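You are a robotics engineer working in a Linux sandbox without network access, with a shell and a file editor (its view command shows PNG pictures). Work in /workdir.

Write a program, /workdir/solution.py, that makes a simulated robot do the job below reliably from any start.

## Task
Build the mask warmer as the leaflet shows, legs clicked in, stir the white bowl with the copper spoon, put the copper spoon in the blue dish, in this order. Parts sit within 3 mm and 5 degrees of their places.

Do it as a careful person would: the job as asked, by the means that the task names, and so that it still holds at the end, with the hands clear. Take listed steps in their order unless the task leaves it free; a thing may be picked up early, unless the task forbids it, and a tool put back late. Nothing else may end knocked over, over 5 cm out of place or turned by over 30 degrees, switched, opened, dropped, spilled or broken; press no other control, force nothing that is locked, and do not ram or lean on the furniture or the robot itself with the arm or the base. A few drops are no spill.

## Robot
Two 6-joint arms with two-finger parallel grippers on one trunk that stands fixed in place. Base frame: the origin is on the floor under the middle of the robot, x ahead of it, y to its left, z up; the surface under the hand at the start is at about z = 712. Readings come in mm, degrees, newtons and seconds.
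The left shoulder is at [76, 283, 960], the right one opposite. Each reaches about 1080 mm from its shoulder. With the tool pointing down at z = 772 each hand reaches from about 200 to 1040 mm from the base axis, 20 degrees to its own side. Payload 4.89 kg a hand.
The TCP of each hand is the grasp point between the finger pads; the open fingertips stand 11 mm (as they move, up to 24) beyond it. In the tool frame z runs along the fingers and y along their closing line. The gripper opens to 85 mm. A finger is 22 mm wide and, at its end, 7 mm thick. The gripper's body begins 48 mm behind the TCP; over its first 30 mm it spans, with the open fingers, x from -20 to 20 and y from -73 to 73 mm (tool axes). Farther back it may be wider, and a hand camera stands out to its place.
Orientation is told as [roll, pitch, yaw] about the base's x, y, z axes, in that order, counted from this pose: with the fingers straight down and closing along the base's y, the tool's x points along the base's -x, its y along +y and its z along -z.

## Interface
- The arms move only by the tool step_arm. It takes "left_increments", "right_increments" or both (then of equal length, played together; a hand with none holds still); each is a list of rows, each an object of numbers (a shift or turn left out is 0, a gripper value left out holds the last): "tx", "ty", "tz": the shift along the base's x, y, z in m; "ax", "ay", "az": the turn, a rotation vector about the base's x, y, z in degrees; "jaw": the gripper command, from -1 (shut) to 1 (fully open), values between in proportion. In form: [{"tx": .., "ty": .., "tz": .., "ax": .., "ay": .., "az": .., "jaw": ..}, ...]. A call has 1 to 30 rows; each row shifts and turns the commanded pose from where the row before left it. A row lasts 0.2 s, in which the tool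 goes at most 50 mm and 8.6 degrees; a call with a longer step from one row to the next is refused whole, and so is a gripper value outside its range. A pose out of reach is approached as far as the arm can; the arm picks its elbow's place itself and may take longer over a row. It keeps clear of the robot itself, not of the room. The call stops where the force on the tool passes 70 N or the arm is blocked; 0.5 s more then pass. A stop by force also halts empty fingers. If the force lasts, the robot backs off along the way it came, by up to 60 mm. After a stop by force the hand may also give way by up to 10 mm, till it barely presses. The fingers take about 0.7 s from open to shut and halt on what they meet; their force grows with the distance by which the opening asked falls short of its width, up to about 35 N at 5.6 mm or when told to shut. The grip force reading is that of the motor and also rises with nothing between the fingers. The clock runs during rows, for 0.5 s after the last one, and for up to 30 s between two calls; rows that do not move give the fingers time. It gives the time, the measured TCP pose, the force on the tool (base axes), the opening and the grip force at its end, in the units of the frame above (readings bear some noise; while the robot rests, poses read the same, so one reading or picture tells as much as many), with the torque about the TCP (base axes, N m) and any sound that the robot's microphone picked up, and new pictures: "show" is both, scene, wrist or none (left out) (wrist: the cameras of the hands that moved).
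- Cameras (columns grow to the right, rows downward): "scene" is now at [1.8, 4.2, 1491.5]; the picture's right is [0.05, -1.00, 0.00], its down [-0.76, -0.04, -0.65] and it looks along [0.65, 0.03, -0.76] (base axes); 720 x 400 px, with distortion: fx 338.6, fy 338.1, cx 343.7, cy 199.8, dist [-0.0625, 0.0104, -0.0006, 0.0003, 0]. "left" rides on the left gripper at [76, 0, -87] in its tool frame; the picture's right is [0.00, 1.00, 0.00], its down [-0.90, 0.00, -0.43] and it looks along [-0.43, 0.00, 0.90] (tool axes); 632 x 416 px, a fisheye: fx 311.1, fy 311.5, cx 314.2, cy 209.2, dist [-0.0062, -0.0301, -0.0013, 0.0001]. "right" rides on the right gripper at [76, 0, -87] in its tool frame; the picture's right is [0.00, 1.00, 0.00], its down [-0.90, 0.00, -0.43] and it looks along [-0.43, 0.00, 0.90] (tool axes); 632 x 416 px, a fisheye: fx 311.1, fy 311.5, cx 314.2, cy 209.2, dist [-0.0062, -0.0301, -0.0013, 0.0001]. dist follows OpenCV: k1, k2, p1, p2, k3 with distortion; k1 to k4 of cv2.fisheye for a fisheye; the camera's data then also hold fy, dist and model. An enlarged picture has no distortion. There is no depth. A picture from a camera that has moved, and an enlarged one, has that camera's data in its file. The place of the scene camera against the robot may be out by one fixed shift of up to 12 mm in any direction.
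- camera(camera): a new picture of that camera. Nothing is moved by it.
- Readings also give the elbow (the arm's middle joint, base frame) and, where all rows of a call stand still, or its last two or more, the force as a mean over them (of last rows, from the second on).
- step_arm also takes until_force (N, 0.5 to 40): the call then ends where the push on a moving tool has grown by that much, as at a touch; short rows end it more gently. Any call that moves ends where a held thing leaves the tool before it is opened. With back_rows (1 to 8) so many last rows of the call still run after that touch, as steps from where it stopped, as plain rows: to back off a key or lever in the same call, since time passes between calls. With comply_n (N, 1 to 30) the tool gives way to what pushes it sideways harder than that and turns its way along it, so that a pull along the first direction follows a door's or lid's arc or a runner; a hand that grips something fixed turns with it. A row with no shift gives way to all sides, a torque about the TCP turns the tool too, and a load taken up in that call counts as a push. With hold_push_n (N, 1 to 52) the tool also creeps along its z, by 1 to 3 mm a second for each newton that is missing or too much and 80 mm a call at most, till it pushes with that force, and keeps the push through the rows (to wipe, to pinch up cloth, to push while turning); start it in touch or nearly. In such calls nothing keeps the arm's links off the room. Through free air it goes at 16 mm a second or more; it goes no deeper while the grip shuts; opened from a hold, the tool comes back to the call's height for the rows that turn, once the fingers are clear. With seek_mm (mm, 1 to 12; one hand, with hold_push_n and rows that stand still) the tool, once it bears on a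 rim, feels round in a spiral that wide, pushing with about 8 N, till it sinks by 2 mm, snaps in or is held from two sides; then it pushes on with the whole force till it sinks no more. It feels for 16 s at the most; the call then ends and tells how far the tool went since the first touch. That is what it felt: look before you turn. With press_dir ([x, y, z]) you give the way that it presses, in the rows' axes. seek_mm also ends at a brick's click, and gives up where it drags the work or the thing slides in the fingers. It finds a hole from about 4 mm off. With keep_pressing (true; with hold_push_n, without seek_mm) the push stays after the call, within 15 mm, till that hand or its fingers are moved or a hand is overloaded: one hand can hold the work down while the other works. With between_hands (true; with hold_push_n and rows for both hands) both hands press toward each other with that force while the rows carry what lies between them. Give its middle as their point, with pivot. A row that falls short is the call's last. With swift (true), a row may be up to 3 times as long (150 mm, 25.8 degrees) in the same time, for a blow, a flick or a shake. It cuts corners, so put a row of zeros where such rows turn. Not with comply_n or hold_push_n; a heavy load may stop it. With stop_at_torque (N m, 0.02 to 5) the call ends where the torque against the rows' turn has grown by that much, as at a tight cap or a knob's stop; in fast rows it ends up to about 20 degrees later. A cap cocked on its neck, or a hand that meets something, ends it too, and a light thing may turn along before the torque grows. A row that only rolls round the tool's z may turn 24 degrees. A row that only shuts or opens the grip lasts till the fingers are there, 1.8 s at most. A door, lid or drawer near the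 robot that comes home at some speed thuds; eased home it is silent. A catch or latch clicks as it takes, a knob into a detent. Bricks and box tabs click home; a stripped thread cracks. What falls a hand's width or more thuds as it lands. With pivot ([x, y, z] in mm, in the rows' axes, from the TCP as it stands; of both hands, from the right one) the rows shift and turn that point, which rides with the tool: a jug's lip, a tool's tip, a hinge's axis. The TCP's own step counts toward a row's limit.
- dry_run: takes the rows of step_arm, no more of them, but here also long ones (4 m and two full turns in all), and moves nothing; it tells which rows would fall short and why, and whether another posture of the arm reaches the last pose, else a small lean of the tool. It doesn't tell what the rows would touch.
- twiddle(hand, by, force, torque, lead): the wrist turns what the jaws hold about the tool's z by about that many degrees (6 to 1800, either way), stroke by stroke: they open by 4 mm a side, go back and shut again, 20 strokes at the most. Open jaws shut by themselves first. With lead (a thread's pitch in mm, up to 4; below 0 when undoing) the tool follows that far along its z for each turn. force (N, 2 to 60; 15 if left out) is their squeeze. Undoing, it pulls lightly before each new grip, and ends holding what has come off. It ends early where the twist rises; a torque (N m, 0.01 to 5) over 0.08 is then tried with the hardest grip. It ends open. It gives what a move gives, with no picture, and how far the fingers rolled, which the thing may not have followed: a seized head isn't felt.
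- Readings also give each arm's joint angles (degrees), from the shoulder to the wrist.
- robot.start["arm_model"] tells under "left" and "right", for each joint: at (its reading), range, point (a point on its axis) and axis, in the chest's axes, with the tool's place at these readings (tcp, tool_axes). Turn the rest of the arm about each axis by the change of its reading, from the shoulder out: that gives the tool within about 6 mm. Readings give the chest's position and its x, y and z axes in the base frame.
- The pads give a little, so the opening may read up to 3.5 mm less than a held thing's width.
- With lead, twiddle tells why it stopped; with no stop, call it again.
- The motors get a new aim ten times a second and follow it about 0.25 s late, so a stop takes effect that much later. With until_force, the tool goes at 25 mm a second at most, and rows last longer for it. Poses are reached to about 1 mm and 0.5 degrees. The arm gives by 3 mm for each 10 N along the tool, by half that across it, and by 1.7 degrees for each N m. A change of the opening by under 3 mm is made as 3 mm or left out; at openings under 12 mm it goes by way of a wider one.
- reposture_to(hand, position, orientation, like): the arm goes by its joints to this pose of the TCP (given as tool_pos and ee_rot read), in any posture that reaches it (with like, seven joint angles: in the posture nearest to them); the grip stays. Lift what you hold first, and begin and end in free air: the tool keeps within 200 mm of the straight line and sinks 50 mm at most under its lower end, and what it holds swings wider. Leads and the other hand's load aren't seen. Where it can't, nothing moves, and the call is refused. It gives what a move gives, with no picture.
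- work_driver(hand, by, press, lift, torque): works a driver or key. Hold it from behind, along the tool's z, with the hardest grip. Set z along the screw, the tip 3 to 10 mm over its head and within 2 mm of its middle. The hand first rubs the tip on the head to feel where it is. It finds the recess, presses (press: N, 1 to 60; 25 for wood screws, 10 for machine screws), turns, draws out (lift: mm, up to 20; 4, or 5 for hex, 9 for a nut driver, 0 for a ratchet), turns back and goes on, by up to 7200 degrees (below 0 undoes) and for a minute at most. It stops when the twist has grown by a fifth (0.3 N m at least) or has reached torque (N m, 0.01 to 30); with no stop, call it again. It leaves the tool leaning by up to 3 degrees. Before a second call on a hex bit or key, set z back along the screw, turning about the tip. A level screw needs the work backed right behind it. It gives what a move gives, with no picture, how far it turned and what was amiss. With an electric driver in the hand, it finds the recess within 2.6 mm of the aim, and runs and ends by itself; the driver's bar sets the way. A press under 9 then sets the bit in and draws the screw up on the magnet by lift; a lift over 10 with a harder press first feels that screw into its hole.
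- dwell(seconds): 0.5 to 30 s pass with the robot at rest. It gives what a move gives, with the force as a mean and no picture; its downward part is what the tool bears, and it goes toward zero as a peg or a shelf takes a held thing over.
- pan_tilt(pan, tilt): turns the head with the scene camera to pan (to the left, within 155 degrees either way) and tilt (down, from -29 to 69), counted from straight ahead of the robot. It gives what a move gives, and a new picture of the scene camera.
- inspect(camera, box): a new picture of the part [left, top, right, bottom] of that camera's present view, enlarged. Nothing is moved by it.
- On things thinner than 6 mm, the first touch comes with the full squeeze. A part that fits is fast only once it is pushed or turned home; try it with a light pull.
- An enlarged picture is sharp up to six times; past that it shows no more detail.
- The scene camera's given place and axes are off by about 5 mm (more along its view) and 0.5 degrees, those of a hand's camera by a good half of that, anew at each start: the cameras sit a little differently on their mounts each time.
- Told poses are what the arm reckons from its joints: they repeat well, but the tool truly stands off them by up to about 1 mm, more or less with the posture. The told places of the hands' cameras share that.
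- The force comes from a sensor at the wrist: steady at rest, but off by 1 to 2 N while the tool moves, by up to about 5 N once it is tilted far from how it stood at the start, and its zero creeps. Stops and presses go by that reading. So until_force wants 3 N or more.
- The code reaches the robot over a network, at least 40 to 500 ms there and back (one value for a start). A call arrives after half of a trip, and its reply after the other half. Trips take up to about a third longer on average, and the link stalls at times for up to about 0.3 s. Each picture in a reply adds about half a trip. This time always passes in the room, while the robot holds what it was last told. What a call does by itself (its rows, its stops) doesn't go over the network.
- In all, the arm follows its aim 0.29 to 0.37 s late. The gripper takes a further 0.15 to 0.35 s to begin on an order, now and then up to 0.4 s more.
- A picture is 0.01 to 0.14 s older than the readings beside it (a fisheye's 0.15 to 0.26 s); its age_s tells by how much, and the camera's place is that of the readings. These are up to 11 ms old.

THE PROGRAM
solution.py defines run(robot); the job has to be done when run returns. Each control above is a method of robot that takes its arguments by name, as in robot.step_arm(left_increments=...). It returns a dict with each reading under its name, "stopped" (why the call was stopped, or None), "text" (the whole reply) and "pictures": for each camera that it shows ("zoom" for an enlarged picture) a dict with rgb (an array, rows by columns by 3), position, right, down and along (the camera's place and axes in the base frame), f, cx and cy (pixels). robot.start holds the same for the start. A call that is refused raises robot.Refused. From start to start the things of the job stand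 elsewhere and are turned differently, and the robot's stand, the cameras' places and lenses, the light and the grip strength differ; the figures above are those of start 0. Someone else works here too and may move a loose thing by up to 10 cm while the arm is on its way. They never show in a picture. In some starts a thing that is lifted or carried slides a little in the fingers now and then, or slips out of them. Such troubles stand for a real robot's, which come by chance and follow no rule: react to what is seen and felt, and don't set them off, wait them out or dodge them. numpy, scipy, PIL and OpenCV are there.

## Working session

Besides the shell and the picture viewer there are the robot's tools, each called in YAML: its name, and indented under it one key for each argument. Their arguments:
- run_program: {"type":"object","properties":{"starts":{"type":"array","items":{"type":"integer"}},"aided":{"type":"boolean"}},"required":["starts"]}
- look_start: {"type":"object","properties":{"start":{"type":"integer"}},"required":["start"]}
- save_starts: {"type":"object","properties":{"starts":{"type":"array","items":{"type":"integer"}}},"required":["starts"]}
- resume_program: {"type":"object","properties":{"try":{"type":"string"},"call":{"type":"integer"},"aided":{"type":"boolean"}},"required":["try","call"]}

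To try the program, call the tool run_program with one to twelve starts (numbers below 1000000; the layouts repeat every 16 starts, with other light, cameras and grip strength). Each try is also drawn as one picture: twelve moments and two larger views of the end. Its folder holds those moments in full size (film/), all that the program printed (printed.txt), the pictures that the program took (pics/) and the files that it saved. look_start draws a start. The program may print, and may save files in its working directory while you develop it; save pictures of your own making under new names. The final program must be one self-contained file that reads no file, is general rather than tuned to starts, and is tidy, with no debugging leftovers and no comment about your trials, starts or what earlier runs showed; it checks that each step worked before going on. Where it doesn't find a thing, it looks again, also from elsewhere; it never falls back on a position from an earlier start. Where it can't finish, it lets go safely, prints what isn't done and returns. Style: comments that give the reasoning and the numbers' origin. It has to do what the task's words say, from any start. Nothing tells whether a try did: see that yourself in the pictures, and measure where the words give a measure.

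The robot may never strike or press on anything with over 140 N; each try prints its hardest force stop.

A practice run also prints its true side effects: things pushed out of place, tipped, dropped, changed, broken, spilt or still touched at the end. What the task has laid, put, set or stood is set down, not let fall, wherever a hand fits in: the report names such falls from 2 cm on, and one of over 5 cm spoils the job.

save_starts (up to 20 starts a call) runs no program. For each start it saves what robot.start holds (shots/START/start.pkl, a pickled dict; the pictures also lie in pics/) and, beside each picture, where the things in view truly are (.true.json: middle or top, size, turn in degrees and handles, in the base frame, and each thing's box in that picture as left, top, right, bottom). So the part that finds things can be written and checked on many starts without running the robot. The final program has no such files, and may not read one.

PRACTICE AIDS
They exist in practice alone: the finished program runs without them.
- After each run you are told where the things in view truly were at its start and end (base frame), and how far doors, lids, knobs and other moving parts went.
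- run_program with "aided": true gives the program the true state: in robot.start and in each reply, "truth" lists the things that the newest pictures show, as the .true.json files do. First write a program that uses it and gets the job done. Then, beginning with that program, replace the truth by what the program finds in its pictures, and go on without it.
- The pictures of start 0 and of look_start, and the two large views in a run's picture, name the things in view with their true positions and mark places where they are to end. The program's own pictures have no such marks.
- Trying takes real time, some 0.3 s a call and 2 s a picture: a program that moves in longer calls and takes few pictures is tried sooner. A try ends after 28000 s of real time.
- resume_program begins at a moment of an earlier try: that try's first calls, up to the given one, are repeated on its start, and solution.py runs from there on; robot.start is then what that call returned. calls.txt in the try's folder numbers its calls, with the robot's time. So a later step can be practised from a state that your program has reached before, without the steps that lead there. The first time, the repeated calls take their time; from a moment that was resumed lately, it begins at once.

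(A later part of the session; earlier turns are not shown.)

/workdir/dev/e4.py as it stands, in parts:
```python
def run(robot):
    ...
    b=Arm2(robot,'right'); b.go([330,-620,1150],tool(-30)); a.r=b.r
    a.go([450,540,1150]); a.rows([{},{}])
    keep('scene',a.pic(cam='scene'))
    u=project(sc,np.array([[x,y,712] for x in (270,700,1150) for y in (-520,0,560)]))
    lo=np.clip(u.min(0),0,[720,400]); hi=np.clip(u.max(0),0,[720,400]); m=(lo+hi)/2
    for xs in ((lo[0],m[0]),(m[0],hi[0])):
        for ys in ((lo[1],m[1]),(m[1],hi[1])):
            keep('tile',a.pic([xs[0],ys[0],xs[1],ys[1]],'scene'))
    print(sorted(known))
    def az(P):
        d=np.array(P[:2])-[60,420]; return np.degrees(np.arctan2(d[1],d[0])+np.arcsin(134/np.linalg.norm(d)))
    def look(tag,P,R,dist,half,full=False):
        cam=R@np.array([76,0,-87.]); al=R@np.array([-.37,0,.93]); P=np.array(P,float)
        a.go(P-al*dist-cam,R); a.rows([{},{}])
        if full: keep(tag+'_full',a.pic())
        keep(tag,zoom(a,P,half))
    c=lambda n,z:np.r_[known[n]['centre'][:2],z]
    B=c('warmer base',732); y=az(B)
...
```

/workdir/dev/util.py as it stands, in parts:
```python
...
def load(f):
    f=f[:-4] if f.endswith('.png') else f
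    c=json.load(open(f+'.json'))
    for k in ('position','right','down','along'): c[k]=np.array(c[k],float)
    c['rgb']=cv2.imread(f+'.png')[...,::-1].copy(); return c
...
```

run_program:
  starts: [16,17,18,19,20,21,22,23,24,25,26,27]
  aided: true

```text
start 16: the program crashed; ended at 9 s after 8 calls; force stops 0; side effects: none; picture: runs/007_start16/film.png
truly, at the start (base frame, mm): red candle cup middle [580.0, -33.0, 727.0], turned 127.0 degrees; beeswax candle middle [462.0, -5.0, 732.0], turned 83.0 degrees; warming plate middle [963.0, 150.0, 721.0], turned 45.0 degrees; white bowl middle [645.0, -150.0, 744.0], turned -42.0 degrees; brass leg middle [901.0, 318.0, 765.0], turned -69.0 degrees; brass leg middle [854.0, 300.0, 765.0], turned -69.0 degrees; brass leg middle [808.0, 282.0, 765.0], turned -69.0 degrees; brass leg middle [761.0, 263.0, 765.0], turned -69.0 degrees; copper spoon middle [648.0, 102.0, 720.0], turned 61.0 degrees; blue dish top [536.0, -241.0, 715.0], turned -39.0 degrees; blue dish middle [536.0, -241.0, 719.0], turned -39.0 degrees; leg block middle [831.0, 291.0, 722.0], turned -159.0 degrees; warmer base middle [768.0, -4.0, 722.0], turned -135.0 degrees; wrapped shea bar middle [446.0, -333.0, 722.0], turned -127.0 degrees; flat oil bottle middle [512.0, -389.0, 721.0], turned -55.0 degrees; honey tin middle [383.0, -276.0, 722.0], turned -135.0 degrees
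truly, at the end (base frame, mm): red candle cup middle [580.0, -33.0, 727.0], turned 127.0 degrees; beeswax candle middle [462.0, -5.0, 732.0], turned 83.0 degrees; warming plate middle [963.0, 150.0, 721.0], turned 45.0 degrees; white bowl middle [645.0, -150.0, 744.0], turned -42.0 degrees; brass leg middle [901.0, 318.0, 765.0], turned -69.0 degrees; brass leg middle [854.0, 300.0, 765.0], turned -69.0 degrees; brass leg middle [808.0, 282.0, 765.0], turned -69.0 degrees; brass leg middle [761.0, 263.0, 765.0], turned -69.0 degrees; copper spoon middle [648.0, 102.0, 720.0], turned 61.0 degrees; blue dish top [536.0, -241.0, 715.0], turned -39.0 degrees; pink gift box left side middle [338.0, -605.0, 713.0], turned to 0.0 degrees (shut 90.0, open 0.0); pink gift box left back ear middle [271.0, -672.0, 713.0], turned to 0.0 degrees (shut 90.0, open 0.0)
truly, parts that move: pink gift box left side turns from 90 (shut) to 0 (open) degrees: 0 at the start, 0 to 0 on the way, 0 at the end; pink gift box left back ear turns from 90 (shut) to 0 (open) degrees: 0 at the start, 0 to 0 on the way, 0 at the end
['beeswax candle', 'copper spoon', 'red candle cup', 'warming plate', 'white bowl']
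Traceback (most recent call last):
  File "solution.py", line 110, in run
    B=c('warmer base',732); y=az(B)
  File "solution.py", line 109, in <lambda>
    c=lambda n,z:np.r_[known[n]['centre'][:2],z]
                       ~~~~~^^^
KeyError: 'warmer base'

start 17: the program crashed; ended at 9 s after 8 calls; force stops 0; side effects: none; picture: runs/007_start17/film.png
truly, at the start (base frame, mm): red candle cup middle [525.0, 36.0, 727.0], turned 102.0 degrees; beeswax candle middle [658.0, 188.0, 732.0], turned -63.0 degrees; warming plate middle [999.0, 140.0, 721.0], turned 133.0 degrees; white bowl middle [614.0, -35.0, 744.0], turned -48.0 degrees; brass leg middle [920.0, 400.0, 765.0], turned -47.0 degrees; brass leg middle [883.0, 366.0, 765.0], turned -47.0 degrees; brass leg middle [847.0, 331.0, 765.0], turned -47.0 degrees; brass leg middle [810.0, 297.0, 765.0], turned -47.0 degrees; copper spoon middle [737.0, 166.0, 720.0], turned 45.0 degrees; blue dish top [555.0, -188.0, 715.0], turned -41.0 degrees; blue dish middle [555.0, -188.0, 719.0], turned -41.0 degrees; wrapped shea bar middle [482.0, -298.0, 722.0], turned -127.0 degrees; honey tin middle [418.0, -241.0, 722.0], turned -135.0 degrees; flat oil bottle middle [547.0, -354.0, 721.0], turned -55.0 degrees; pink gift box inner wall middle [402.0, -385.0, 713.0], turned to 0.0 degrees (shut 90.0, open 0.0); pink gift box wall top middle [382.0, -404.0, 713.0], turned to -0.0 degrees (shut 90.0, open 0.0)
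truly, at the end (base frame, mm): red candle cup middle [525.0, 36.0, 727.0], turned 102.0 degrees; beeswax candle middle [658.0, 188.0, 732.0], turned -63.0 degrees; warming plate middle [999.0, 140.0, 721.0], turned 133.0 degrees; white bowl middle [614.0, -35.0, 744.0], turned -48.0 degrees; brass leg middle [920.0, 400.0, 765.0], turned -47.0 degrees; brass leg middle [883.0, 366.0, 765.0], turned -47.0 degrees; brass leg middle [847.0, 331.0, 765.0], turned -47.0 degrees; brass leg middle [810.0, 297.0, 765.0], turned -47.0 degrees; copper spoon middle [737.0, 166.0, 720.0], turned 45.0 degrees; blue dish top [555.0, -188.0, 715.0], turned -41.0 degrees; pink gift box left back ear middle [306.0, -636.0, 713.0], turned to 0.0 degrees (shut 90.0, open 0.0); pink gift box left side middle [374.0, -569.0, 713.0], turned to 0.0 degrees (shut 90.0, open 0.0)
truly, parts that move: pink gift box inner wall turns from 90 (shut) to 0 (open) degrees: 0 at the start, 0 to 0 on the way, 0 at the end; pink gift box wall top turns from 90 (shut) to 0 (open) degrees: -0 at the start, -0 to -0 on the way, -0 at the end; pink gift box left back ear turns from 90 (shut) to 0 (open) degrees: 0 at the start, 0 to 0 on the way, 0 at the end; pink gift box left side turns from 90 (shut) to 0 (open) degrees: 0 at the start, 0 to 0 on the way, 0 at the end
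['beeswax candle', 'copper spoon', 'red candle cup', 'warming plate', 'white bowl']
Traceback (most recent call last):
  File "solution.py", line 110, in run
    B=c('warmer base',732); y=az(B)
  File "solution.py", line 109, in <lambda>
    c=lambda n,z:np.r_[known[n]['centre'][:2],z]
                       ~~~~~^^^
KeyError: 'warmer base'

start 18: the program crashed; ended at 8 s after 8 calls; force stops 0; side effects: none; picture: runs/007_start18/film.png
truly, at the start (base frame, mm): red candle cup middle [446.0, -98.0, 727.0], turned 139.0 degrees; beeswax candle middle [385.0, -167.0, 732.0], turned -36.0 degrees; warming plate middle [898.0, 80.0, 721.0], turned 164.0 degrees; white bowl middle [536.0, -250.0, 744.0], turned -60.0 degrees; brass leg middle [775.0, 164.0, 765.0], turned -61.0 degrees; brass leg middle [731.0, 141.0, 765.0], turned -61.0 degrees; brass leg middle [687.0, 117.0, 765.0], turned -61.0 degrees; brass leg middle [643.0, 93.0, 765.0], turned -61.0 degrees; copper spoon middle [533.0, 0.0, 720.0], turned 87.0 degrees; blue dish top [372.0, -305.0, 715.0], turned -40.0 degrees; leaflet middle [767.0, -386.0, 845.0], turned -142.0 degrees; second window handle middle [697.0, -758.0, 1077.0], turned to 0.0 degrees (shut 0.0, open 90.0); leg block middle [709.0, 129.0, 722.0], turned -151.0 degrees; flat oil bottle middle [406.0, -495.0, 721.0], turned -55.0 degrees; blue dish middle [372.0, -305.0, 719.0], turned -40.0 degrees; wrapped shea bar middle [340.0, -439.0, 722.0], turned -127.0 degrees
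truly, at the end (base frame, mm): red candle cup middle [446.0, -98.0, 727.0], turned 139.0 degrees; beeswax candle middle [385.0, -167.0, 732.0], turned -36.0 degrees; warming plate middle [898.0, 80.0, 721.0], turned 164.0 degrees; white bowl middle [536.0, -250.0, 744.0], turned -60.0 degrees; brass leg middle [775.0, 164.0, 765.0], turned -61.0 degrees; brass leg middle [731.0, 141.0, 765.0], turned -61.0 degrees; brass leg middle [687.0, 117.0, 765.0], turned -61.0 degrees; brass leg middle [643.0, 93.0, 765.0], turned -61.0 degrees; copper spoon middle [533.0, 0.0, 720.0], turned 87.0 degrees; blue dish top [372.0, -305.0, 715.0], turned -40.0 degrees; second window handle middle [697.0, -758.0, 1077.0], turned to 0.0 degrees (shut 0.0, open 90.0); pink gift box left front ear middle [301.0, -641.0, 713.0], turned to -0.0 degrees (shut 90.0, open 0.0)
truly, parts that move: second window handle turns from 0 (shut) to 90 (open) degrees: 0 at the start, 0 to 0 on the way, 0 at the end; pink gift box left front ear turns from 90 (shut) to 0 (open) degrees: -0 at the start, -0 to -0 on the way, -0 at the end
['beeswax candle', 'copper spoon', 'red candle cup', 'warming plate', 'white bowl']
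Traceback (most recent call last):
  File "solution.py", line 110, in run
    B=c('warmer base',732); y=az(B)
  File "solution.py", line 109, in <lambda>
    c=lambda n,z:np.r_[known[n]['centre'][:2],z]
                       ~~~~~^^^
KeyError: 'warmer base'

start 19: the program crashed; ended at 8 s after 8 calls; force stops 0; side effects: none; picture: runs/007_start19/film.png
truly, at the start (base frame, mm): red candle cup middle [593.0, -43.0, 727.0], turned 33.0 degrees; beeswax candle middle [599.0, 66.0, 732.0], turned -105.0 degrees; warming plate middle [967.0, 117.0, 721.0], turned 62.0 degrees; white bowl middle [664.0, -142.0, 744.0], turned 40.0 degrees; brass leg middle [892.0, 292.0, 765.0], turned -46.0 degrees; brass leg middle [856.0, 257.0, 765.0], turned -46.0 degrees; brass leg middle [820.0, 223.0, 765.0], turned -46.0 degrees; brass leg middle [784.0, 188.0, 765.0], turned -46.0 degrees; copper spoon middle [715.0, 69.0, 720.0], turned 37.0 degrees; blue dish top [539.0, -254.0, 715.0], turned -34.0 degrees; blue dish middle [539.0, -254.0, 719.0], turned -34.0 degrees; honey tin middle [418.0, -312.0, 722.0], turned -135.0 degrees; wrapped shea bar middle [482.0, -368.0, 722.0], turned -127.0 degrees; leg block middle [838.0, 240.0, 722.0], turned -136.0 degrees; flat oil bottle middle [547.0, -424.0, 721.0], turned -55.0 degrees; warmer base middle [803.0, -40.0, 722.0], turned -135.0 degrees
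truly, at the end (base frame, mm): red candle cup middle [593.0, -43.0, 727.0], turned 33.0 degrees; beeswax candle middle [599.0, 66.0, 732.0], turned -105.0 degrees; warming plate middle [967.0, 117.0, 721.0], turned 62.0 degrees; white bowl middle [664.0, -142.0, 744.0], turned 40.0 degrees; brass leg middle [892.0, 292.0, 765.0], turned -46.0 degrees; brass leg middle [856.0, 257.0, 765.0], turned -46.0 degrees; brass leg middle [820.0, 223.0, 765.0], turned -46.0 degrees; brass leg middle [784.0, 188.0, 765.0], turned -46.0 degrees; copper spoon middle [715.0, 69.0, 720.0], turned 37.0 degrees; blue dish top [539.0, -254.0, 715.0], turned -34.0 degrees; pink gift box left side middle [374.0, -640.0, 713.0], turned to 0.0 degrees (shut 90.0, open 0.0); pink gift box middle [295.0, -562.0, 713.0], turned 135.0 degrees; pink gift box left back ear middle [306.0, -707.0, 713.0], turned to 0.0 degrees (shut 90.0, open 0.0); pink gift box back wall middle [228.0, -629.0, 713.0], turned to -0.0 degrees (shut 90.0, open 0.0)
truly, parts that move: pink gift box left side turns from 90 (shut) to 0 (open) degrees: 0 at the start, 0 to 0 on the way, 0 at the end; pink gift box left back ear turns from 90 (shut) to 0 (open) degrees: 0 at the start, 0 to 0 on the way, 0 at the end; pink gift box back wall turns from 90 (shut) to 0 (open) degrees: -0 at the start, -0 to -0 on the way, -0 at the end
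['beeswax candle', 'copper spoon', 'pink gift box', 'red candle cup', 'warming plate', 'white bowl']
Traceback (most recent call last):
  File "solution.py", line 110, in run
    B=c('warmer base',732); y=az(B)
  File "solution.py", line 109, in <lambda>
    c=lambda n,z:np.r_[known[n]['centre'][:2],z]
                       ~~~~~^^^
KeyError: 'warmer base'

start 20: the program crashed; ended at 8 s after 8 calls; force stops 0; side effects: none; picture: runs/007_start20/film.png
truly, at the start (base frame, mm): red candle cup middle [501.0, -40.0, 727.0], turned -76.0 degrees; beeswax candle middle [463.0, 25.0, 732.0], turned 66.0 degrees; warming plate middle [920.0, 146.0, 721.0], turned -4.0 degrees; white bowl middle [621.0, -111.0, 744.0], turned 25.0 degrees; brass leg middle [885.0, 370.0, 765.0], turned -57.0 degrees; brass leg middle [843.0, 343.0, 765.0], turned -57.0 degrees; brass leg middle [801.0, 316.0, 765.0], turned -57.0 degrees; brass leg middle [759.0, 289.0, 765.0], turned -57.0 degrees; copper spoon middle [611.0, 160.0, 720.0], turned -120.0 degrees; blue dish top [490.0, -185.0, 715.0], turned -42.0 degrees; leaflet middle [924.0, -222.0, 845.0], turned -130.0 degrees; second window handle middle [767.0, -617.0, 1077.0], turned to 0.0 degrees (shut 0.0, open 90.0); blue dish middle [490.0, -185.0, 719.0], turned -42.0 degrees; flat oil bottle middle [477.0, -354.0, 721.0], turned -55.0 degrees; wrapped shea bar middle [411.0, -298.0, 722.0], turned -127.0 degrees; warmer base middle [733.0, 31.0, 722.0], turned -135.0 degrees
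truly, at the end (base frame, mm): red candle cup middle [501.0, -40.0, 727.0], turned -76.0 degrees; beeswax candle middle [463.0, 25.0, 732.0], turned 66.0 degrees; warming plate middle [920.0, 146.0, 721.0], turned -4.0 degrees; white bowl middle [621.0, -111.0, 744.0], turned 25.0 degrees; brass leg middle [885.0, 370.0, 765.0], turned -57.0 degrees; brass leg middle [843.0, 343.0, 765.0], turned -57.0 degrees; brass leg middle [801.0, 316.0, 765.0], turned -57.0 degrees; brass leg middle [759.0, 289.0, 765.0], turned -57.0 degrees; copper spoon middle [611.0, 160.0, 720.0], turned -120.0 degrees; blue dish top [490.0, -185.0, 715.0], turned -42.0 degrees; pink gift box left side middle [303.0, -569.0, 713.0], turned to 0.0 degrees (shut 90.0, open 0.0); second window handle middle [767.0, -617.0, 1077.0], turned to 0.0 degrees (shut 0.0, open 90.0); pink gift box left back ear middle [235.0, -636.0, 713.0], turned to 0.0 degrees (shut 90.0, open 0.0)
truly, parts that move: second window handle turns from 0 (shut) to 90 (open) degrees: 0 at the start, 0 to 0 on the way, 0 at the end; pink gift box left side turns from 90 (shut) to 0 (open) degrees: 0 at the start, 0 to 0 on the way, 0 at the end; pink gift box left back ear turns from 90 (shut) to 0 (open) degrees: 0 at the start, 0 to 0 on the way, 0 at the end
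['beeswax candle', 'copper spoon', 'red candle cup', 'warming plate', 'white bowl']
Traceback (most recent call last):
  File "solution.py", line 110, in run
    B=c('warmer base',732); y=az(B)
  File "solution.py", line 109, in <lambda>
    c=lambda n,z:np.r_[known[n]['centre'][:2],z]
                       ~~~~~^^^
KeyError: 'warmer base'

start 21: the program crashed; ended at 11 s after 8 calls; force stops 0; side effects: none; picture: runs/007_start21/film.png
truly, at the start (base frame, mm): red candle cup middle [396.0, -48.0, 727.0], turned 104.0 degrees; beeswax candle middle [502.0, 161.0, 732.0], turned 141.0 degrees; warming plate middle [808.0, 85.0, 721.0], turned -137.0 degrees; white bowl middle [537.0, -183.0, 744.0], turned 62.0 degrees; brass leg middle [781.0, 356.0, 765.0], turned -25.0 degrees; brass leg middle [760.0, 311.0, 765.0], turned -25.0 degrees; brass leg middle [739.0, 265.0, 765.0], turned -25.0 degrees; brass leg middle [718.0, 220.0, 765.0], turned -25.0 degrees; copper spoon middle [557.0, 87.0, 720.0], turned 44.0 degrees; blue dish top [386.0, -249.0, 715.0], turned -41.0 degrees; warmer base middle [626.0, -4.0, 722.0], turned -135.0 degrees; leaflet middle [857.0, -153.0, 845.0], turned -136.0 degrees; leg block middle [749.0, 288.0, 722.0], turned -115.0 degrees; blue dish middle [386.0, -249.0, 719.0], turned -41.0 degrees
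truly, at the end (base frame, mm): red candle cup middle [396.0, -48.0, 727.0], turned 104.0 degrees; beeswax candle middle [502.0, 161.0, 732.0], turned 141.0 degrees; warming plate middle [808.0, 85.0, 721.0], turned -137.0 degrees; white bowl middle [537.0, -183.0, 744.0], turned 62.0 degrees; brass leg middle [781.0, 356.0, 765.0], turned -25.0 degrees; brass leg middle [760.0, 311.0, 765.0], turned -25.0 degrees; brass leg middle [739.0, 265.0, 765.0], turned -25.0 degrees; brass leg middle [718.0, 220.0, 765.0], turned -25.0 degrees; copper spoon middle [557.0, 87.0, 720.0], turned 44.0 degrees; blue dish top [386.0, -249.0, 715.0], turned -41.0 degrees; second window handle middle [661.0, -652.0, 1077.0], turned to 0.0 degrees (shut 0.0, open 90.0); second window sash middle [522.0, -898.0, 1390.0], turned to 0.0 degrees (shut 0.0, open 80.0); pink gift box left front ear middle [266.0, -536.0, 713.0], turned to -0.0 degrees (shut 90.0, open 0.0)
truly, parts that move: second window handle turns from 0 (shut) to 90 (open) degrees: 0 at the start, 0 to 0 on the way, 0 at the end; second window sash turns from 0 (shut) to 80 (open) degrees: 0 at the start, 0 to 0 on the way, 0 at the end; pink gift box left front ear turns from 90 (shut) to 0 (open) degrees: -0 at the start, -0 to -0 on the way, -0 at the end
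['beeswax candle', 'copper spoon', 'red candle cup', 'warming plate', 'white bowl']
Traceback (most recent call last):
  File "solution.py", line 110, in run
    B=c('warmer base',732); y=az(B)
  File "solution.py", line 109, in <lambda>
    c=lambda n,z:np.r_[known[n]['centre'][:2],z]
                       ~~~~~^^^
KeyError: 'warmer base'

start 22: the program crashed; ended at 8 s after 8 calls; force stops 0; side effects: none; picture: runs/007_start22/film.png
truly, at the start (base frame, mm): red candle cup middle [394.0, -53.0, 727.0], turned -57.0 degrees; beeswax candle middle [433.0, 25.0, 732.0], turned 4.0 degrees; warming plate middle [803.0, 92.0, 721.0], turned -146.0 degrees; white bowl middle [547.0, -179.0, 744.0], turned 115.0 degrees; brass leg middle [767.0, 299.0, 765.0], turned -31.0 degrees; brass leg middle [741.0, 256.0, 765.0], turned -31.0 degrees; brass leg middle [715.0, 213.0, 765.0], turned -31.0 degrees; brass leg middle [690.0, 170.0, 765.0], turned -31.0 degrees; copper spoon middle [578.0, 76.0, 720.0], turned 41.0 degrees; blue dish top [367.0, -253.0, 715.0], turned -43.0 degrees; leaflet middle [783.0, -269.0, 845.0], turned -129.0 degrees; leg block middle [728.0, 234.0, 722.0], turned -121.0 degrees; second window handle middle [696.0, -688.0, 1077.0], turned to 0.0 degrees (shut 0.0, open 90.0); warmer base middle [662.0, -40.0, 722.0], turned -135.0 degrees; blue dish middle [367.0, -253.0, 719.0], turned -43.0 degrees; flat oil bottle middle [406.0, -424.0, 721.0], turned -55.0 degrees
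truly, at the end (base frame, mm): red candle cup middle [394.0, -53.0, 727.0], turned -57.0 degrees; beeswax candle middle [433.0, 25.0, 732.0], turned 4.0 degrees; warming plate middle [803.0, 92.0, 721.0], turned -146.0 degrees; white bowl middle [547.0, -179.0, 744.0], turned 115.0 degrees; brass leg middle [767.0, 299.0, 765.0], turned -31.0 degrees; brass leg middle [741.0, 256.0, 765.0], turned -31.0 degrees; brass leg middle [715.0, 213.0, 765.0], turned -31.0 degrees; brass leg middle [690.0, 170.0, 765.0], turned -31.0 degrees; copper spoon middle [578.0, 76.0, 720.0], turned 41.0 degrees; blue dish top [367.0, -253.0, 715.0], turned -43.0 degrees; second window handle middle [696.0, -688.0, 1077.0], turned to 0.0 degrees (shut 0.0, open 90.0); pink gift box left front ear middle [301.0, -571.0, 713.0], turned to -0.0 degrees (shut 90.0, open 0.0); pink gift box left side middle [232.0, -640.0, 713.0], turned to 0.0 degrees (shut 90.0, open 0.0)
truly, parts that move: second window handle turns from 0 (shut) to 90 (open) degrees: 0 at the start, 0 to 0 on the way, 0 at the end; pink gift box left front ear turns from 90 (shut) to 0 (open) degrees: -0 at the start, -0 to -0 on the way, -0 at the end; pink gift box left side turns from 90 (shut) to 0 (open) degrees: 0 at the start, 0 to 0 on the way, 0 at the end
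['beeswax candle', 'copper spoon', 'red candle cup', 'warming plate', 'white bowl']
Traceback (most recent call last):
  File "solution.py", line 110, in run
    B=c('warmer base',732); y=az(B)
  File "solution.py", line 109, in <lambda>
    c=lambda n,z:np.r_[known[n]['centre'][:2],z]
                       ~~~~~^^^
KeyError: 'warmer base'

start 23: the program crashed; ended at 11 s after 8 calls; force stops 0; side effects: none; picture: runs/007_start23/film.png
truly, at the start (base frame, mm): red candle cup middle [435.0, -36.0, 727.0], turned -125.0 degrees; beeswax candle middle [483.0, 76.0, 732.0], turned 111.0 degrees; warming plate middle [874.0, 86.0, 721.0], turned 122.0 degrees; white bowl middle [595.0, -152.0, 744.0], turned -1.0 degrees; brass leg middle [839.0, 327.0, 765.0], turned -35.0 degrees; brass leg middle [811.0, 286.0, 765.0], turned -35.0 degrees; brass leg middle [782.0, 245.0, 765.0], turned -35.0 degrees; brass leg middle [754.0, 204.0, 765.0], turned -35.0 degrees; copper spoon middle [631.0, 128.0, 720.0], turned 58.0 degrees; blue dish top [370.0, -168.0, 715.0], turned -34.0 degrees; leg block middle [797.0, 266.0, 722.0], turned -125.0 degrees; warmer base middle [697.0, -4.0, 722.0], turned -135.0 degrees; blue dish middle [370.0, -168.0, 719.0], turned -34.0 degrees; purple nozzle middle [994.0, 378.0, 736.0], turned -45.0 degrees; white spray top middle [1072.0, 314.0, 776.0], turned -45.0 degrees
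truly, at the end (base frame, mm): red candle cup middle [435.0, -36.0, 727.0], turned -125.0 degrees; beeswax candle middle [483.0, 76.0, 732.0], turned 111.0 degrees; warming plate middle [874.0, 86.0, 721.0], turned 122.0 degrees; white bowl middle [595.0, -152.0, 744.0], turned -1.0 degrees; brass leg middle [839.0, 327.0, 765.0], turned -35.0 degrees; brass leg middle [811.0, 286.0, 765.0], turned -35.0 degrees; brass leg middle [782.0, 245.0, 765.0], turned -35.0 degrees; brass leg middle [754.0, 204.0, 765.0], turned -35.0 degrees; copper spoon middle [631.0, 128.0, 720.0], turned 58.0 degrees; blue dish top [370.0, -168.0, 715.0], turned -34.0 degrees; second window handle middle [732.0, -652.0, 1077.0], turned to 0.0 degrees (shut 0.0, open 90.0); pink gift box left side middle [268.0, -605.0, 713.0], turned to 0.0 degrees (shut 90.0, open 0.0); pink gift box left front ear middle [336.0, -536.0, 713.0], turned to -0.0 degrees (shut 90.0, open 0.0)
truly, parts that move: second window handle turns from 0 (shut) to 90 (open) degrees: 0 at the start, 0 to 0 on the way, 0 at the end; pink gift box left side turns from 90 (shut) to 0 (open) degrees: 0 at the start, 0 to 0 on the way, 0 at the end; pink gift box left front ear turns from 90 (shut) to 0 (open) degrees: -0 at the start, -0 to -0 on the way, -0 at the end
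['beeswax candle', 'copper spoon', 'red candle cup', 'warming plate', 'white bowl']
Traceback (most recent call last):
  File "solution.py", line 110, in run
    B=c('warmer base',732); y=az(B)
  File "solution.py", line 109, in <lambda>
    c=lambda n,z:np.r_[known[n]['centre'][:2],z]
                       ~~~~~^^^
KeyError: 'warmer base'

start 24: the program crashed; ended at 11 s after 8 calls; force stops 0; side effects: none; picture: runs/007_start24/film.png
truly, at the start (base frame, mm): red candle cup middle [549.0, -94.0, 727.0], turned 27.0 degrees; beeswax candle middle [464.0, -51.0, 732.0], turned 40.0 degrees; warming plate middle [997.0, 149.0, 721.0], turned 74.0 degrees; white bowl middle [685.0, -172.0, 744.0], turned 158.0 degrees; brass leg middle [921.0, 298.0, 765.0], turned -38.0 degrees; brass leg middle [891.0, 258.0, 765.0], turned -38.0 degrees; brass leg middle [860.0, 219.0, 765.0], turned -38.0 degrees; brass leg middle [829.0, 179.0, 765.0], turned -38.0 degrees; copper spoon middle [627.0, 135.0, 720.0], turned 41.0 degrees; blue dish top [553.0, -272.0, 715.0], turned -52.0 degrees; blue dish middle [553.0, -272.0, 719.0], turned -52.0 degrees; warmer base middle [768.0, -4.0, 722.0], turned -135.0 degrees; flat oil bottle middle [512.0, -389.0, 721.0], turned -55.0 degrees; wrapped shea bar middle [446.0, -333.0, 722.0], turned -127.0 degrees; leaflet middle [968.0, -198.0, 845.0], turned -134.0 degrees; honey tin middle [383.0, -276.0, 722.0], turned -135.0 degrees
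truly, at the end (base frame, mm): red candle cup middle [549.0, -94.0, 727.0], turned 27.0 degrees; beeswax candle middle [464.0, -51.0, 732.0], turned 40.0 degrees; warming plate middle [997.0, 149.0, 721.0], turned 74.0 degrees; white bowl middle [685.0, -172.0, 744.0], turned 158.0 degrees; brass leg middle [921.0, 298.0, 765.0], turned -38.0 degrees; brass leg middle [891.0, 258.0, 765.0], turned -38.0 degrees; brass leg middle [860.0, 219.0, 765.0], turned -38.0 degrees; brass leg middle [829.0, 179.0, 765.0], turned -38.0 degrees; copper spoon middle [627.0, 135.0, 720.0], turned 41.0 degrees; blue dish top [553.0, -272.0, 715.0], turned -52.0 degrees; pink gift box left side middle [338.0, -605.0, 713.0], turned to 0.0 degrees (shut 90.0, open 0.0); pink gift box left back ear middle [271.0, -672.0, 713.0], turned to 0.0 degrees (shut 90.0, open 0.0)
truly, parts that move: pink gift box left side turns from 90 (shut) to 0 (open) degrees: 0 at the start, 0 to 0 on the way, 0 at the end; pink gift box left back ear turns from 90 (shut) to 0 (open) degrees: 0 at the start, 0 to 0 on the way, 0 at the end
['beeswax candle', 'copper spoon', 'red candle cup', 'warming plate', 'white bowl']
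Traceback (most recent call last):
  File "solution.py", line 110, in run
    B=c('warmer base',732); y=az(B)
  File "solution.py", line 109, in <lambda>
    c=lambda n,z:np.r_[known[n]['centre'][:2],z]
                       ~~~~~^^^
KeyError: 'warmer base'

start 25: the program crashed; ended at 13 s after 8 calls; force stops 0; side effects: none; picture: runs/007_start25/film.png
truly, at the start (base frame, mm): red candle cup middle [364.0, -101.0, 727.0], turned 2.0 degrees; beeswax candle middle [446.0, -68.0, 732.0], turned -54.0 degrees; warming plate middle [820.0, 42.0, 721.0], turned -73.0 degrees; white bowl middle [545.0, -258.0, 744.0], turned 34.0 degrees; brass leg middle [759.0, 237.0, 765.0], turned -36.0 degrees; brass leg middle [729.0, 197.0, 765.0], turned -36.0 degrees; brass leg middle [699.0, 156.0, 765.0], turned -36.0 degrees; brass leg middle [670.0, 116.0, 765.0], turned -36.0 degrees; copper spoon middle [515.0, 52.0, 720.0], turned 64.0 degrees; blue dish top [324.0, -249.0, 715.0], turned -38.0 degrees; leg block middle [714.0, 177.0, 722.0], turned -126.0 degrees; leaflet middle [867.0, -258.0, 845.0], turned -132.0 degrees; purple nozzle middle [923.0, 307.0, 736.0], turned -45.0 degrees; warmer base middle [627.0, -75.0, 722.0], turned -135.0 degrees; white spray top middle [1001.0, 244.0, 776.0], turned -45.0 degrees; clear spray cover middle [969.0, 353.0, 724.0], turned -45.0 degrees
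truly, at the end (base frame, mm): red candle cup middle [364.0, -101.0, 727.0], turned 2.0 degrees; beeswax candle middle [446.0, -68.0, 732.0], turned -54.0 degrees; warming plate middle [820.0, 42.0, 721.0], turned -73.0 degrees; white bowl middle [545.0, -258.0, 744.0], turned 34.0 degrees; brass leg middle [759.0, 237.0, 765.0], turned -36.0 degrees; brass leg middle [729.0, 197.0, 765.0], turned -36.0 degrees; brass leg middle [699.0, 156.0, 765.0], turned -36.0 degrees; brass leg middle [670.0, 116.0, 765.0], turned -36.0 degrees; copper spoon middle [515.0, 52.0, 720.0], turned 64.0 degrees; blue dish top [324.0, -249.0, 715.0], turned -38.0 degrees; second window handle middle [661.0, -723.0, 1077.0], turned to 0.0 degrees (shut 0.0, open 90.0); pink gift box left front ear middle [266.0, -606.0, 713.0], turned to -0.0 degrees (shut 90.0, open 0.0)
truly, parts that move: pink gift box left front ear turns from 90 (shut) to 0 (open) degrees: -0 at the start, -0 to -0 on the way, -0 at the end; second window handle turns from 0 (shut) to 90 (open) degrees: 0 at the start, 0 to 0 on the way, 0 at the end
['beeswax candle', 'copper spoon', 'red candle cup', 'warming plate', 'white bowl']
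Traceback (most recent call last):
  File "solution.py", line 110, in run
    B=c('warmer base',732); y=az(B)
  File "solution.py", line 109, in <lambda>
    c=lambda n,z:np.r_[known[n]['centre'][:2],z]
                       ~~~~~^^^
KeyError: 'warmer base'

start 26: the program crashed; ended at 8 s after 8 calls; force stops 0; side effects: none; picture: runs/007_start26/film.png
truly, at the start (base frame, mm): red candle cup middle [508.0, -147.0, 727.0], turned -2.0 degrees; beeswax candle middle [447.0, -202.0, 732.0], turned 143.0 degrees; warming plate middle [829.0, 2.0, 721.0], turned 165.0 degrees; white bowl middle [581.0, -288.0, 744.0], turned 46.0 degrees; brass leg middle [795.0, 226.0, 765.0], turned -31.0 degrees; brass leg middle [770.0, 183.0, 765.0], turned -31.0 degrees; brass leg middle [744.0, 140.0, 765.0], turned -31.0 degrees; brass leg middle [718.0, 98.0, 765.0], turned -31.0 degrees; copper spoon middle [589.0, -28.0, 720.0], turned 41.0 degrees; blue dish top [435.0, -330.0, 715.0], turned -41.0 degrees; leg block middle [757.0, 162.0, 722.0], turned -121.0 degrees; blue dish middle [435.0, -330.0, 719.0], turned -41.0 degrees; leaflet middle [831.0, -346.0, 845.0], turned -128.0 degrees; warmer base middle [697.0, -145.0, 722.0], turned -135.0 degrees; wrapped shea bar middle [376.0, -474.0, 722.0], turned -127.0 degrees
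truly, at the end (base frame, mm): red candle cup middle [508.0, -147.0, 727.0], turned -2.0 degrees; beeswax candle middle [447.0, -202.0, 732.0], turned 143.0 degrees; warming plate middle [829.0, 2.0, 721.0], turned 165.0 degrees; white bowl middle [581.0, -288.0, 744.0], turned 46.0 degrees; brass leg middle [795.0, 226.0, 765.0], turned -31.0 degrees; brass leg middle [770.0, 183.0, 765.0], turned -31.0 degrees; brass leg middle [744.0, 140.0, 765.0], turned -31.0 degrees; brass leg middle [718.0, 98.0, 765.0], turned -31.0 degrees; copper spoon middle [589.0, -28.0, 720.0], turned 41.0 degrees; blue dish top [435.0, -330.0, 715.0], turned -41.0 degrees; pink gift box left front ear middle [337.0, -677.0, 713.0], turned to -0.0 degrees (shut 90.0, open 0.0); pink gift box wall top middle [277.0, -581.0, 713.0], turned to -0.0 degrees (shut 90.0, open 0.0); pink gift box inner wall middle [296.0, -561.0, 713.0], turned to 0.0 degrees (shut 90.0, open 0.0); pink gift box front wall middle [257.0, -600.0, 713.0], turned to -0.0 degrees (shut 90.0, open 0.0); second window handle middle [732.0, -793.0, 1077.0], turned to 0.0 degrees (shut 0.0, open 90.0)
truly, parts that move: pink gift box left front ear turns from 90 (shut) to 0 (open) degrees: -0 at the start, -0 to -0 on the way, -0 at the end; pink gift box wall top turns from 90 (shut) to 0 (open) degrees: -0 at the start, -0 to -0 on the way, -0 at the end; pink gift box inner wall turns from 90 (shut) to 0 (open) degrees: 0 at the start, 0 to 0 on the way, 0 at the end; pink gift box front wall turns from 90 (shut) to 0 (open) degrees: -0 at the start, -0 to -0 on the way, -0 at the end; second window handle turns from 0 (shut) to 90 (open) degrees: 0 at the start, 0 to 0 on the way, 0 at the end
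['beeswax candle', 'copper spoon', 'red candle cup', 'warming plate', 'white bowl']
Traceback (most recent call last):
  File "solution.py", line 110, in run
    B=c('warmer base',732); y=az(B)
  File "solution.py", line 109, in <lambda>
    c=lambda n,z:np.r_[known[n]['centre'][:2],z]
                       ~~~~~^^^
KeyError: 'warmer base'

start 27: the program crashed; ended at 8 s after 8 calls; force stops 0; side effects: none; picture: runs/007_start27/film.png
truly, at the start (base frame, mm): red candle cup middle [701.0, 137.0, 727.0], turned 115.0 degrees; beeswax candle middle [605.0, -158.0, 732.0], turned 97.0 degrees; warming plate middle [1019.0, 161.0, 721.0], turned -64.0 degrees; white bowl middle [717.0, -220.0, 744.0], turned -47.0 degrees; brass leg middle [881.0, 272.0, 765.0], turned -52.0 degrees; brass leg middle [841.0, 242.0, 765.0], turned -52.0 degrees; brass leg middle [802.0, 211.0, 765.0], turned -52.0 degrees; brass leg middle [762.0, 181.0, 765.0], turned -52.0 degrees; copper spoon middle [572.0, -8.0, 720.0], turned -143.0 degrees; blue dish top [488.0, -209.0, 715.0], turned -43.0 degrees; blue dish middle [488.0, -209.0, 719.0], turned -43.0 degrees; honey tin middle [383.0, -276.0, 722.0], turned -135.0 degrees; wrapped shea bar middle [446.0, -333.0, 722.0], turned -127.0 degrees; flat oil bottle middle [512.0, -389.0, 721.0], turned -55.0 degrees; leg block middle [821.0, 226.0, 722.0], turned -142.0 degrees; warmer base middle [768.0, -4.0, 722.0], turned -135.0 degrees
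truly, at the end (base frame, mm): red candle cup middle [701.0, 137.0, 727.0], turned 115.0 degrees; beeswax candle middle [605.0, -158.0, 732.0], turned 97.0 degrees; warming plate middle [1019.0, 161.0, 721.0], turned -64.0 degrees; white bowl middle [717.0, -220.0, 744.0], turned -47.0 degrees; brass leg middle [881.0, 272.0, 765.0], turned -52.0 degrees; brass leg middle [841.0, 242.0, 765.0], turned -52.0 degrees; brass leg middle [802.0, 211.0, 765.0], turned -52.0 degrees; brass leg middle [762.0, 181.0, 765.0], turned -52.0 degrees; copper spoon middle [572.0, -8.0, 720.0], turned -143.0 degrees; blue dish top [488.0, -209.0, 715.0], turned -43.0 degrees; pink gift box left side middle [338.0, -605.0, 713.0], turned to 0.0 degrees (shut 90.0, open 0.0); pink gift box left back ear middle [271.0, -672.0, 713.0], turned to 0.0 degrees (shut 90.0, open 0.0)
truly, parts that move: pink gift box left side turns from 90 (shut) to 0 (open) degrees: 0 at the start, 0 to 0 on the way, 0 at the end; pink gift box left back ear turns from 90 (shut) to 0 (open) degrees: 0 at the start, 0 to 0 on the way, 0 at the end
['beeswax candle', 'copper spoon', 'red candle cup', 'warming plate', 'white bowl']
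Traceback (most recent call last):
  File "solution.py", line 110, in run
    B=c('warmer base',732); y=az(B)
  File "solution.py", line 109, in <lambda>
    c=lambda n,z:np.r_[known[n]['centre'][:2],z]
                       ~~~~~^^^
KeyError: 'warmer base'
```

```bash
cd /workdir/dev; python3 - <<'E'
import json,numpy as np
base={2:(662,-110),3:(803,-40),7:(697,-4),8:(768,-4),9:(627,-75),11:(768,-4),12:(768,67),14:(803,-40)}
dish={2:(372,-305,-40),9:(324,-249,-38)}
out=[]
for s in range(16):
    th={};legs=set()
    for c in ['scene','left','right']:
        for t in json.load(open(f'../shots/{s}/pics/000_{c}.true.json'))['things']:
            if 'size' in t and 'centre' in t:
                th[t['name']]=t['centre'][:2]+[t['yaw']]
                if t['name']=='brass leg': legs.add(tuple(t['centre'][:2])); ly=t['yaw']
    L={k:th.get(n) for k,n in dict(base='warmer base',cup='red candle cup',candle='beeswax candle',plate='warming plate',bowl='white bowl',spoon='copper spoon',dish='blue dish',leaflet='leaflet').items()}
    if s in base: L['base']=list(base[s])+[-135]
    if s in dish: L['dish']=list(dish[s])
    L['block']=list(map(float,np.mean(list(legs),0)))+[ly-90]
    out.append(L)
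json.dump(out,open('layouts.json','w'))
s=open('e4.py').read()
s=s.replace("    print(sorted(known))\n","    L=min(LAY,key=lambda L:sum(np.hypot(*(np.array(L[k][:2])-known[n]['centre'][:2])) for k,n in (('plate','warming plate'),('cup','red candle cup'),('bowl','white bowl'))))\n")
s=s.replace("c=lambda n,z:np.r_[known[n]['centre'][:2],z]","c=lambda n,z:np.r_[L[n.split()[-1]][:2],z]")
open('e4.py','w').write('LAY='+repr(out)+'\n'+s)
E
cat lib0.py e4.py > ../solution.py
```

```text
(no output)
```

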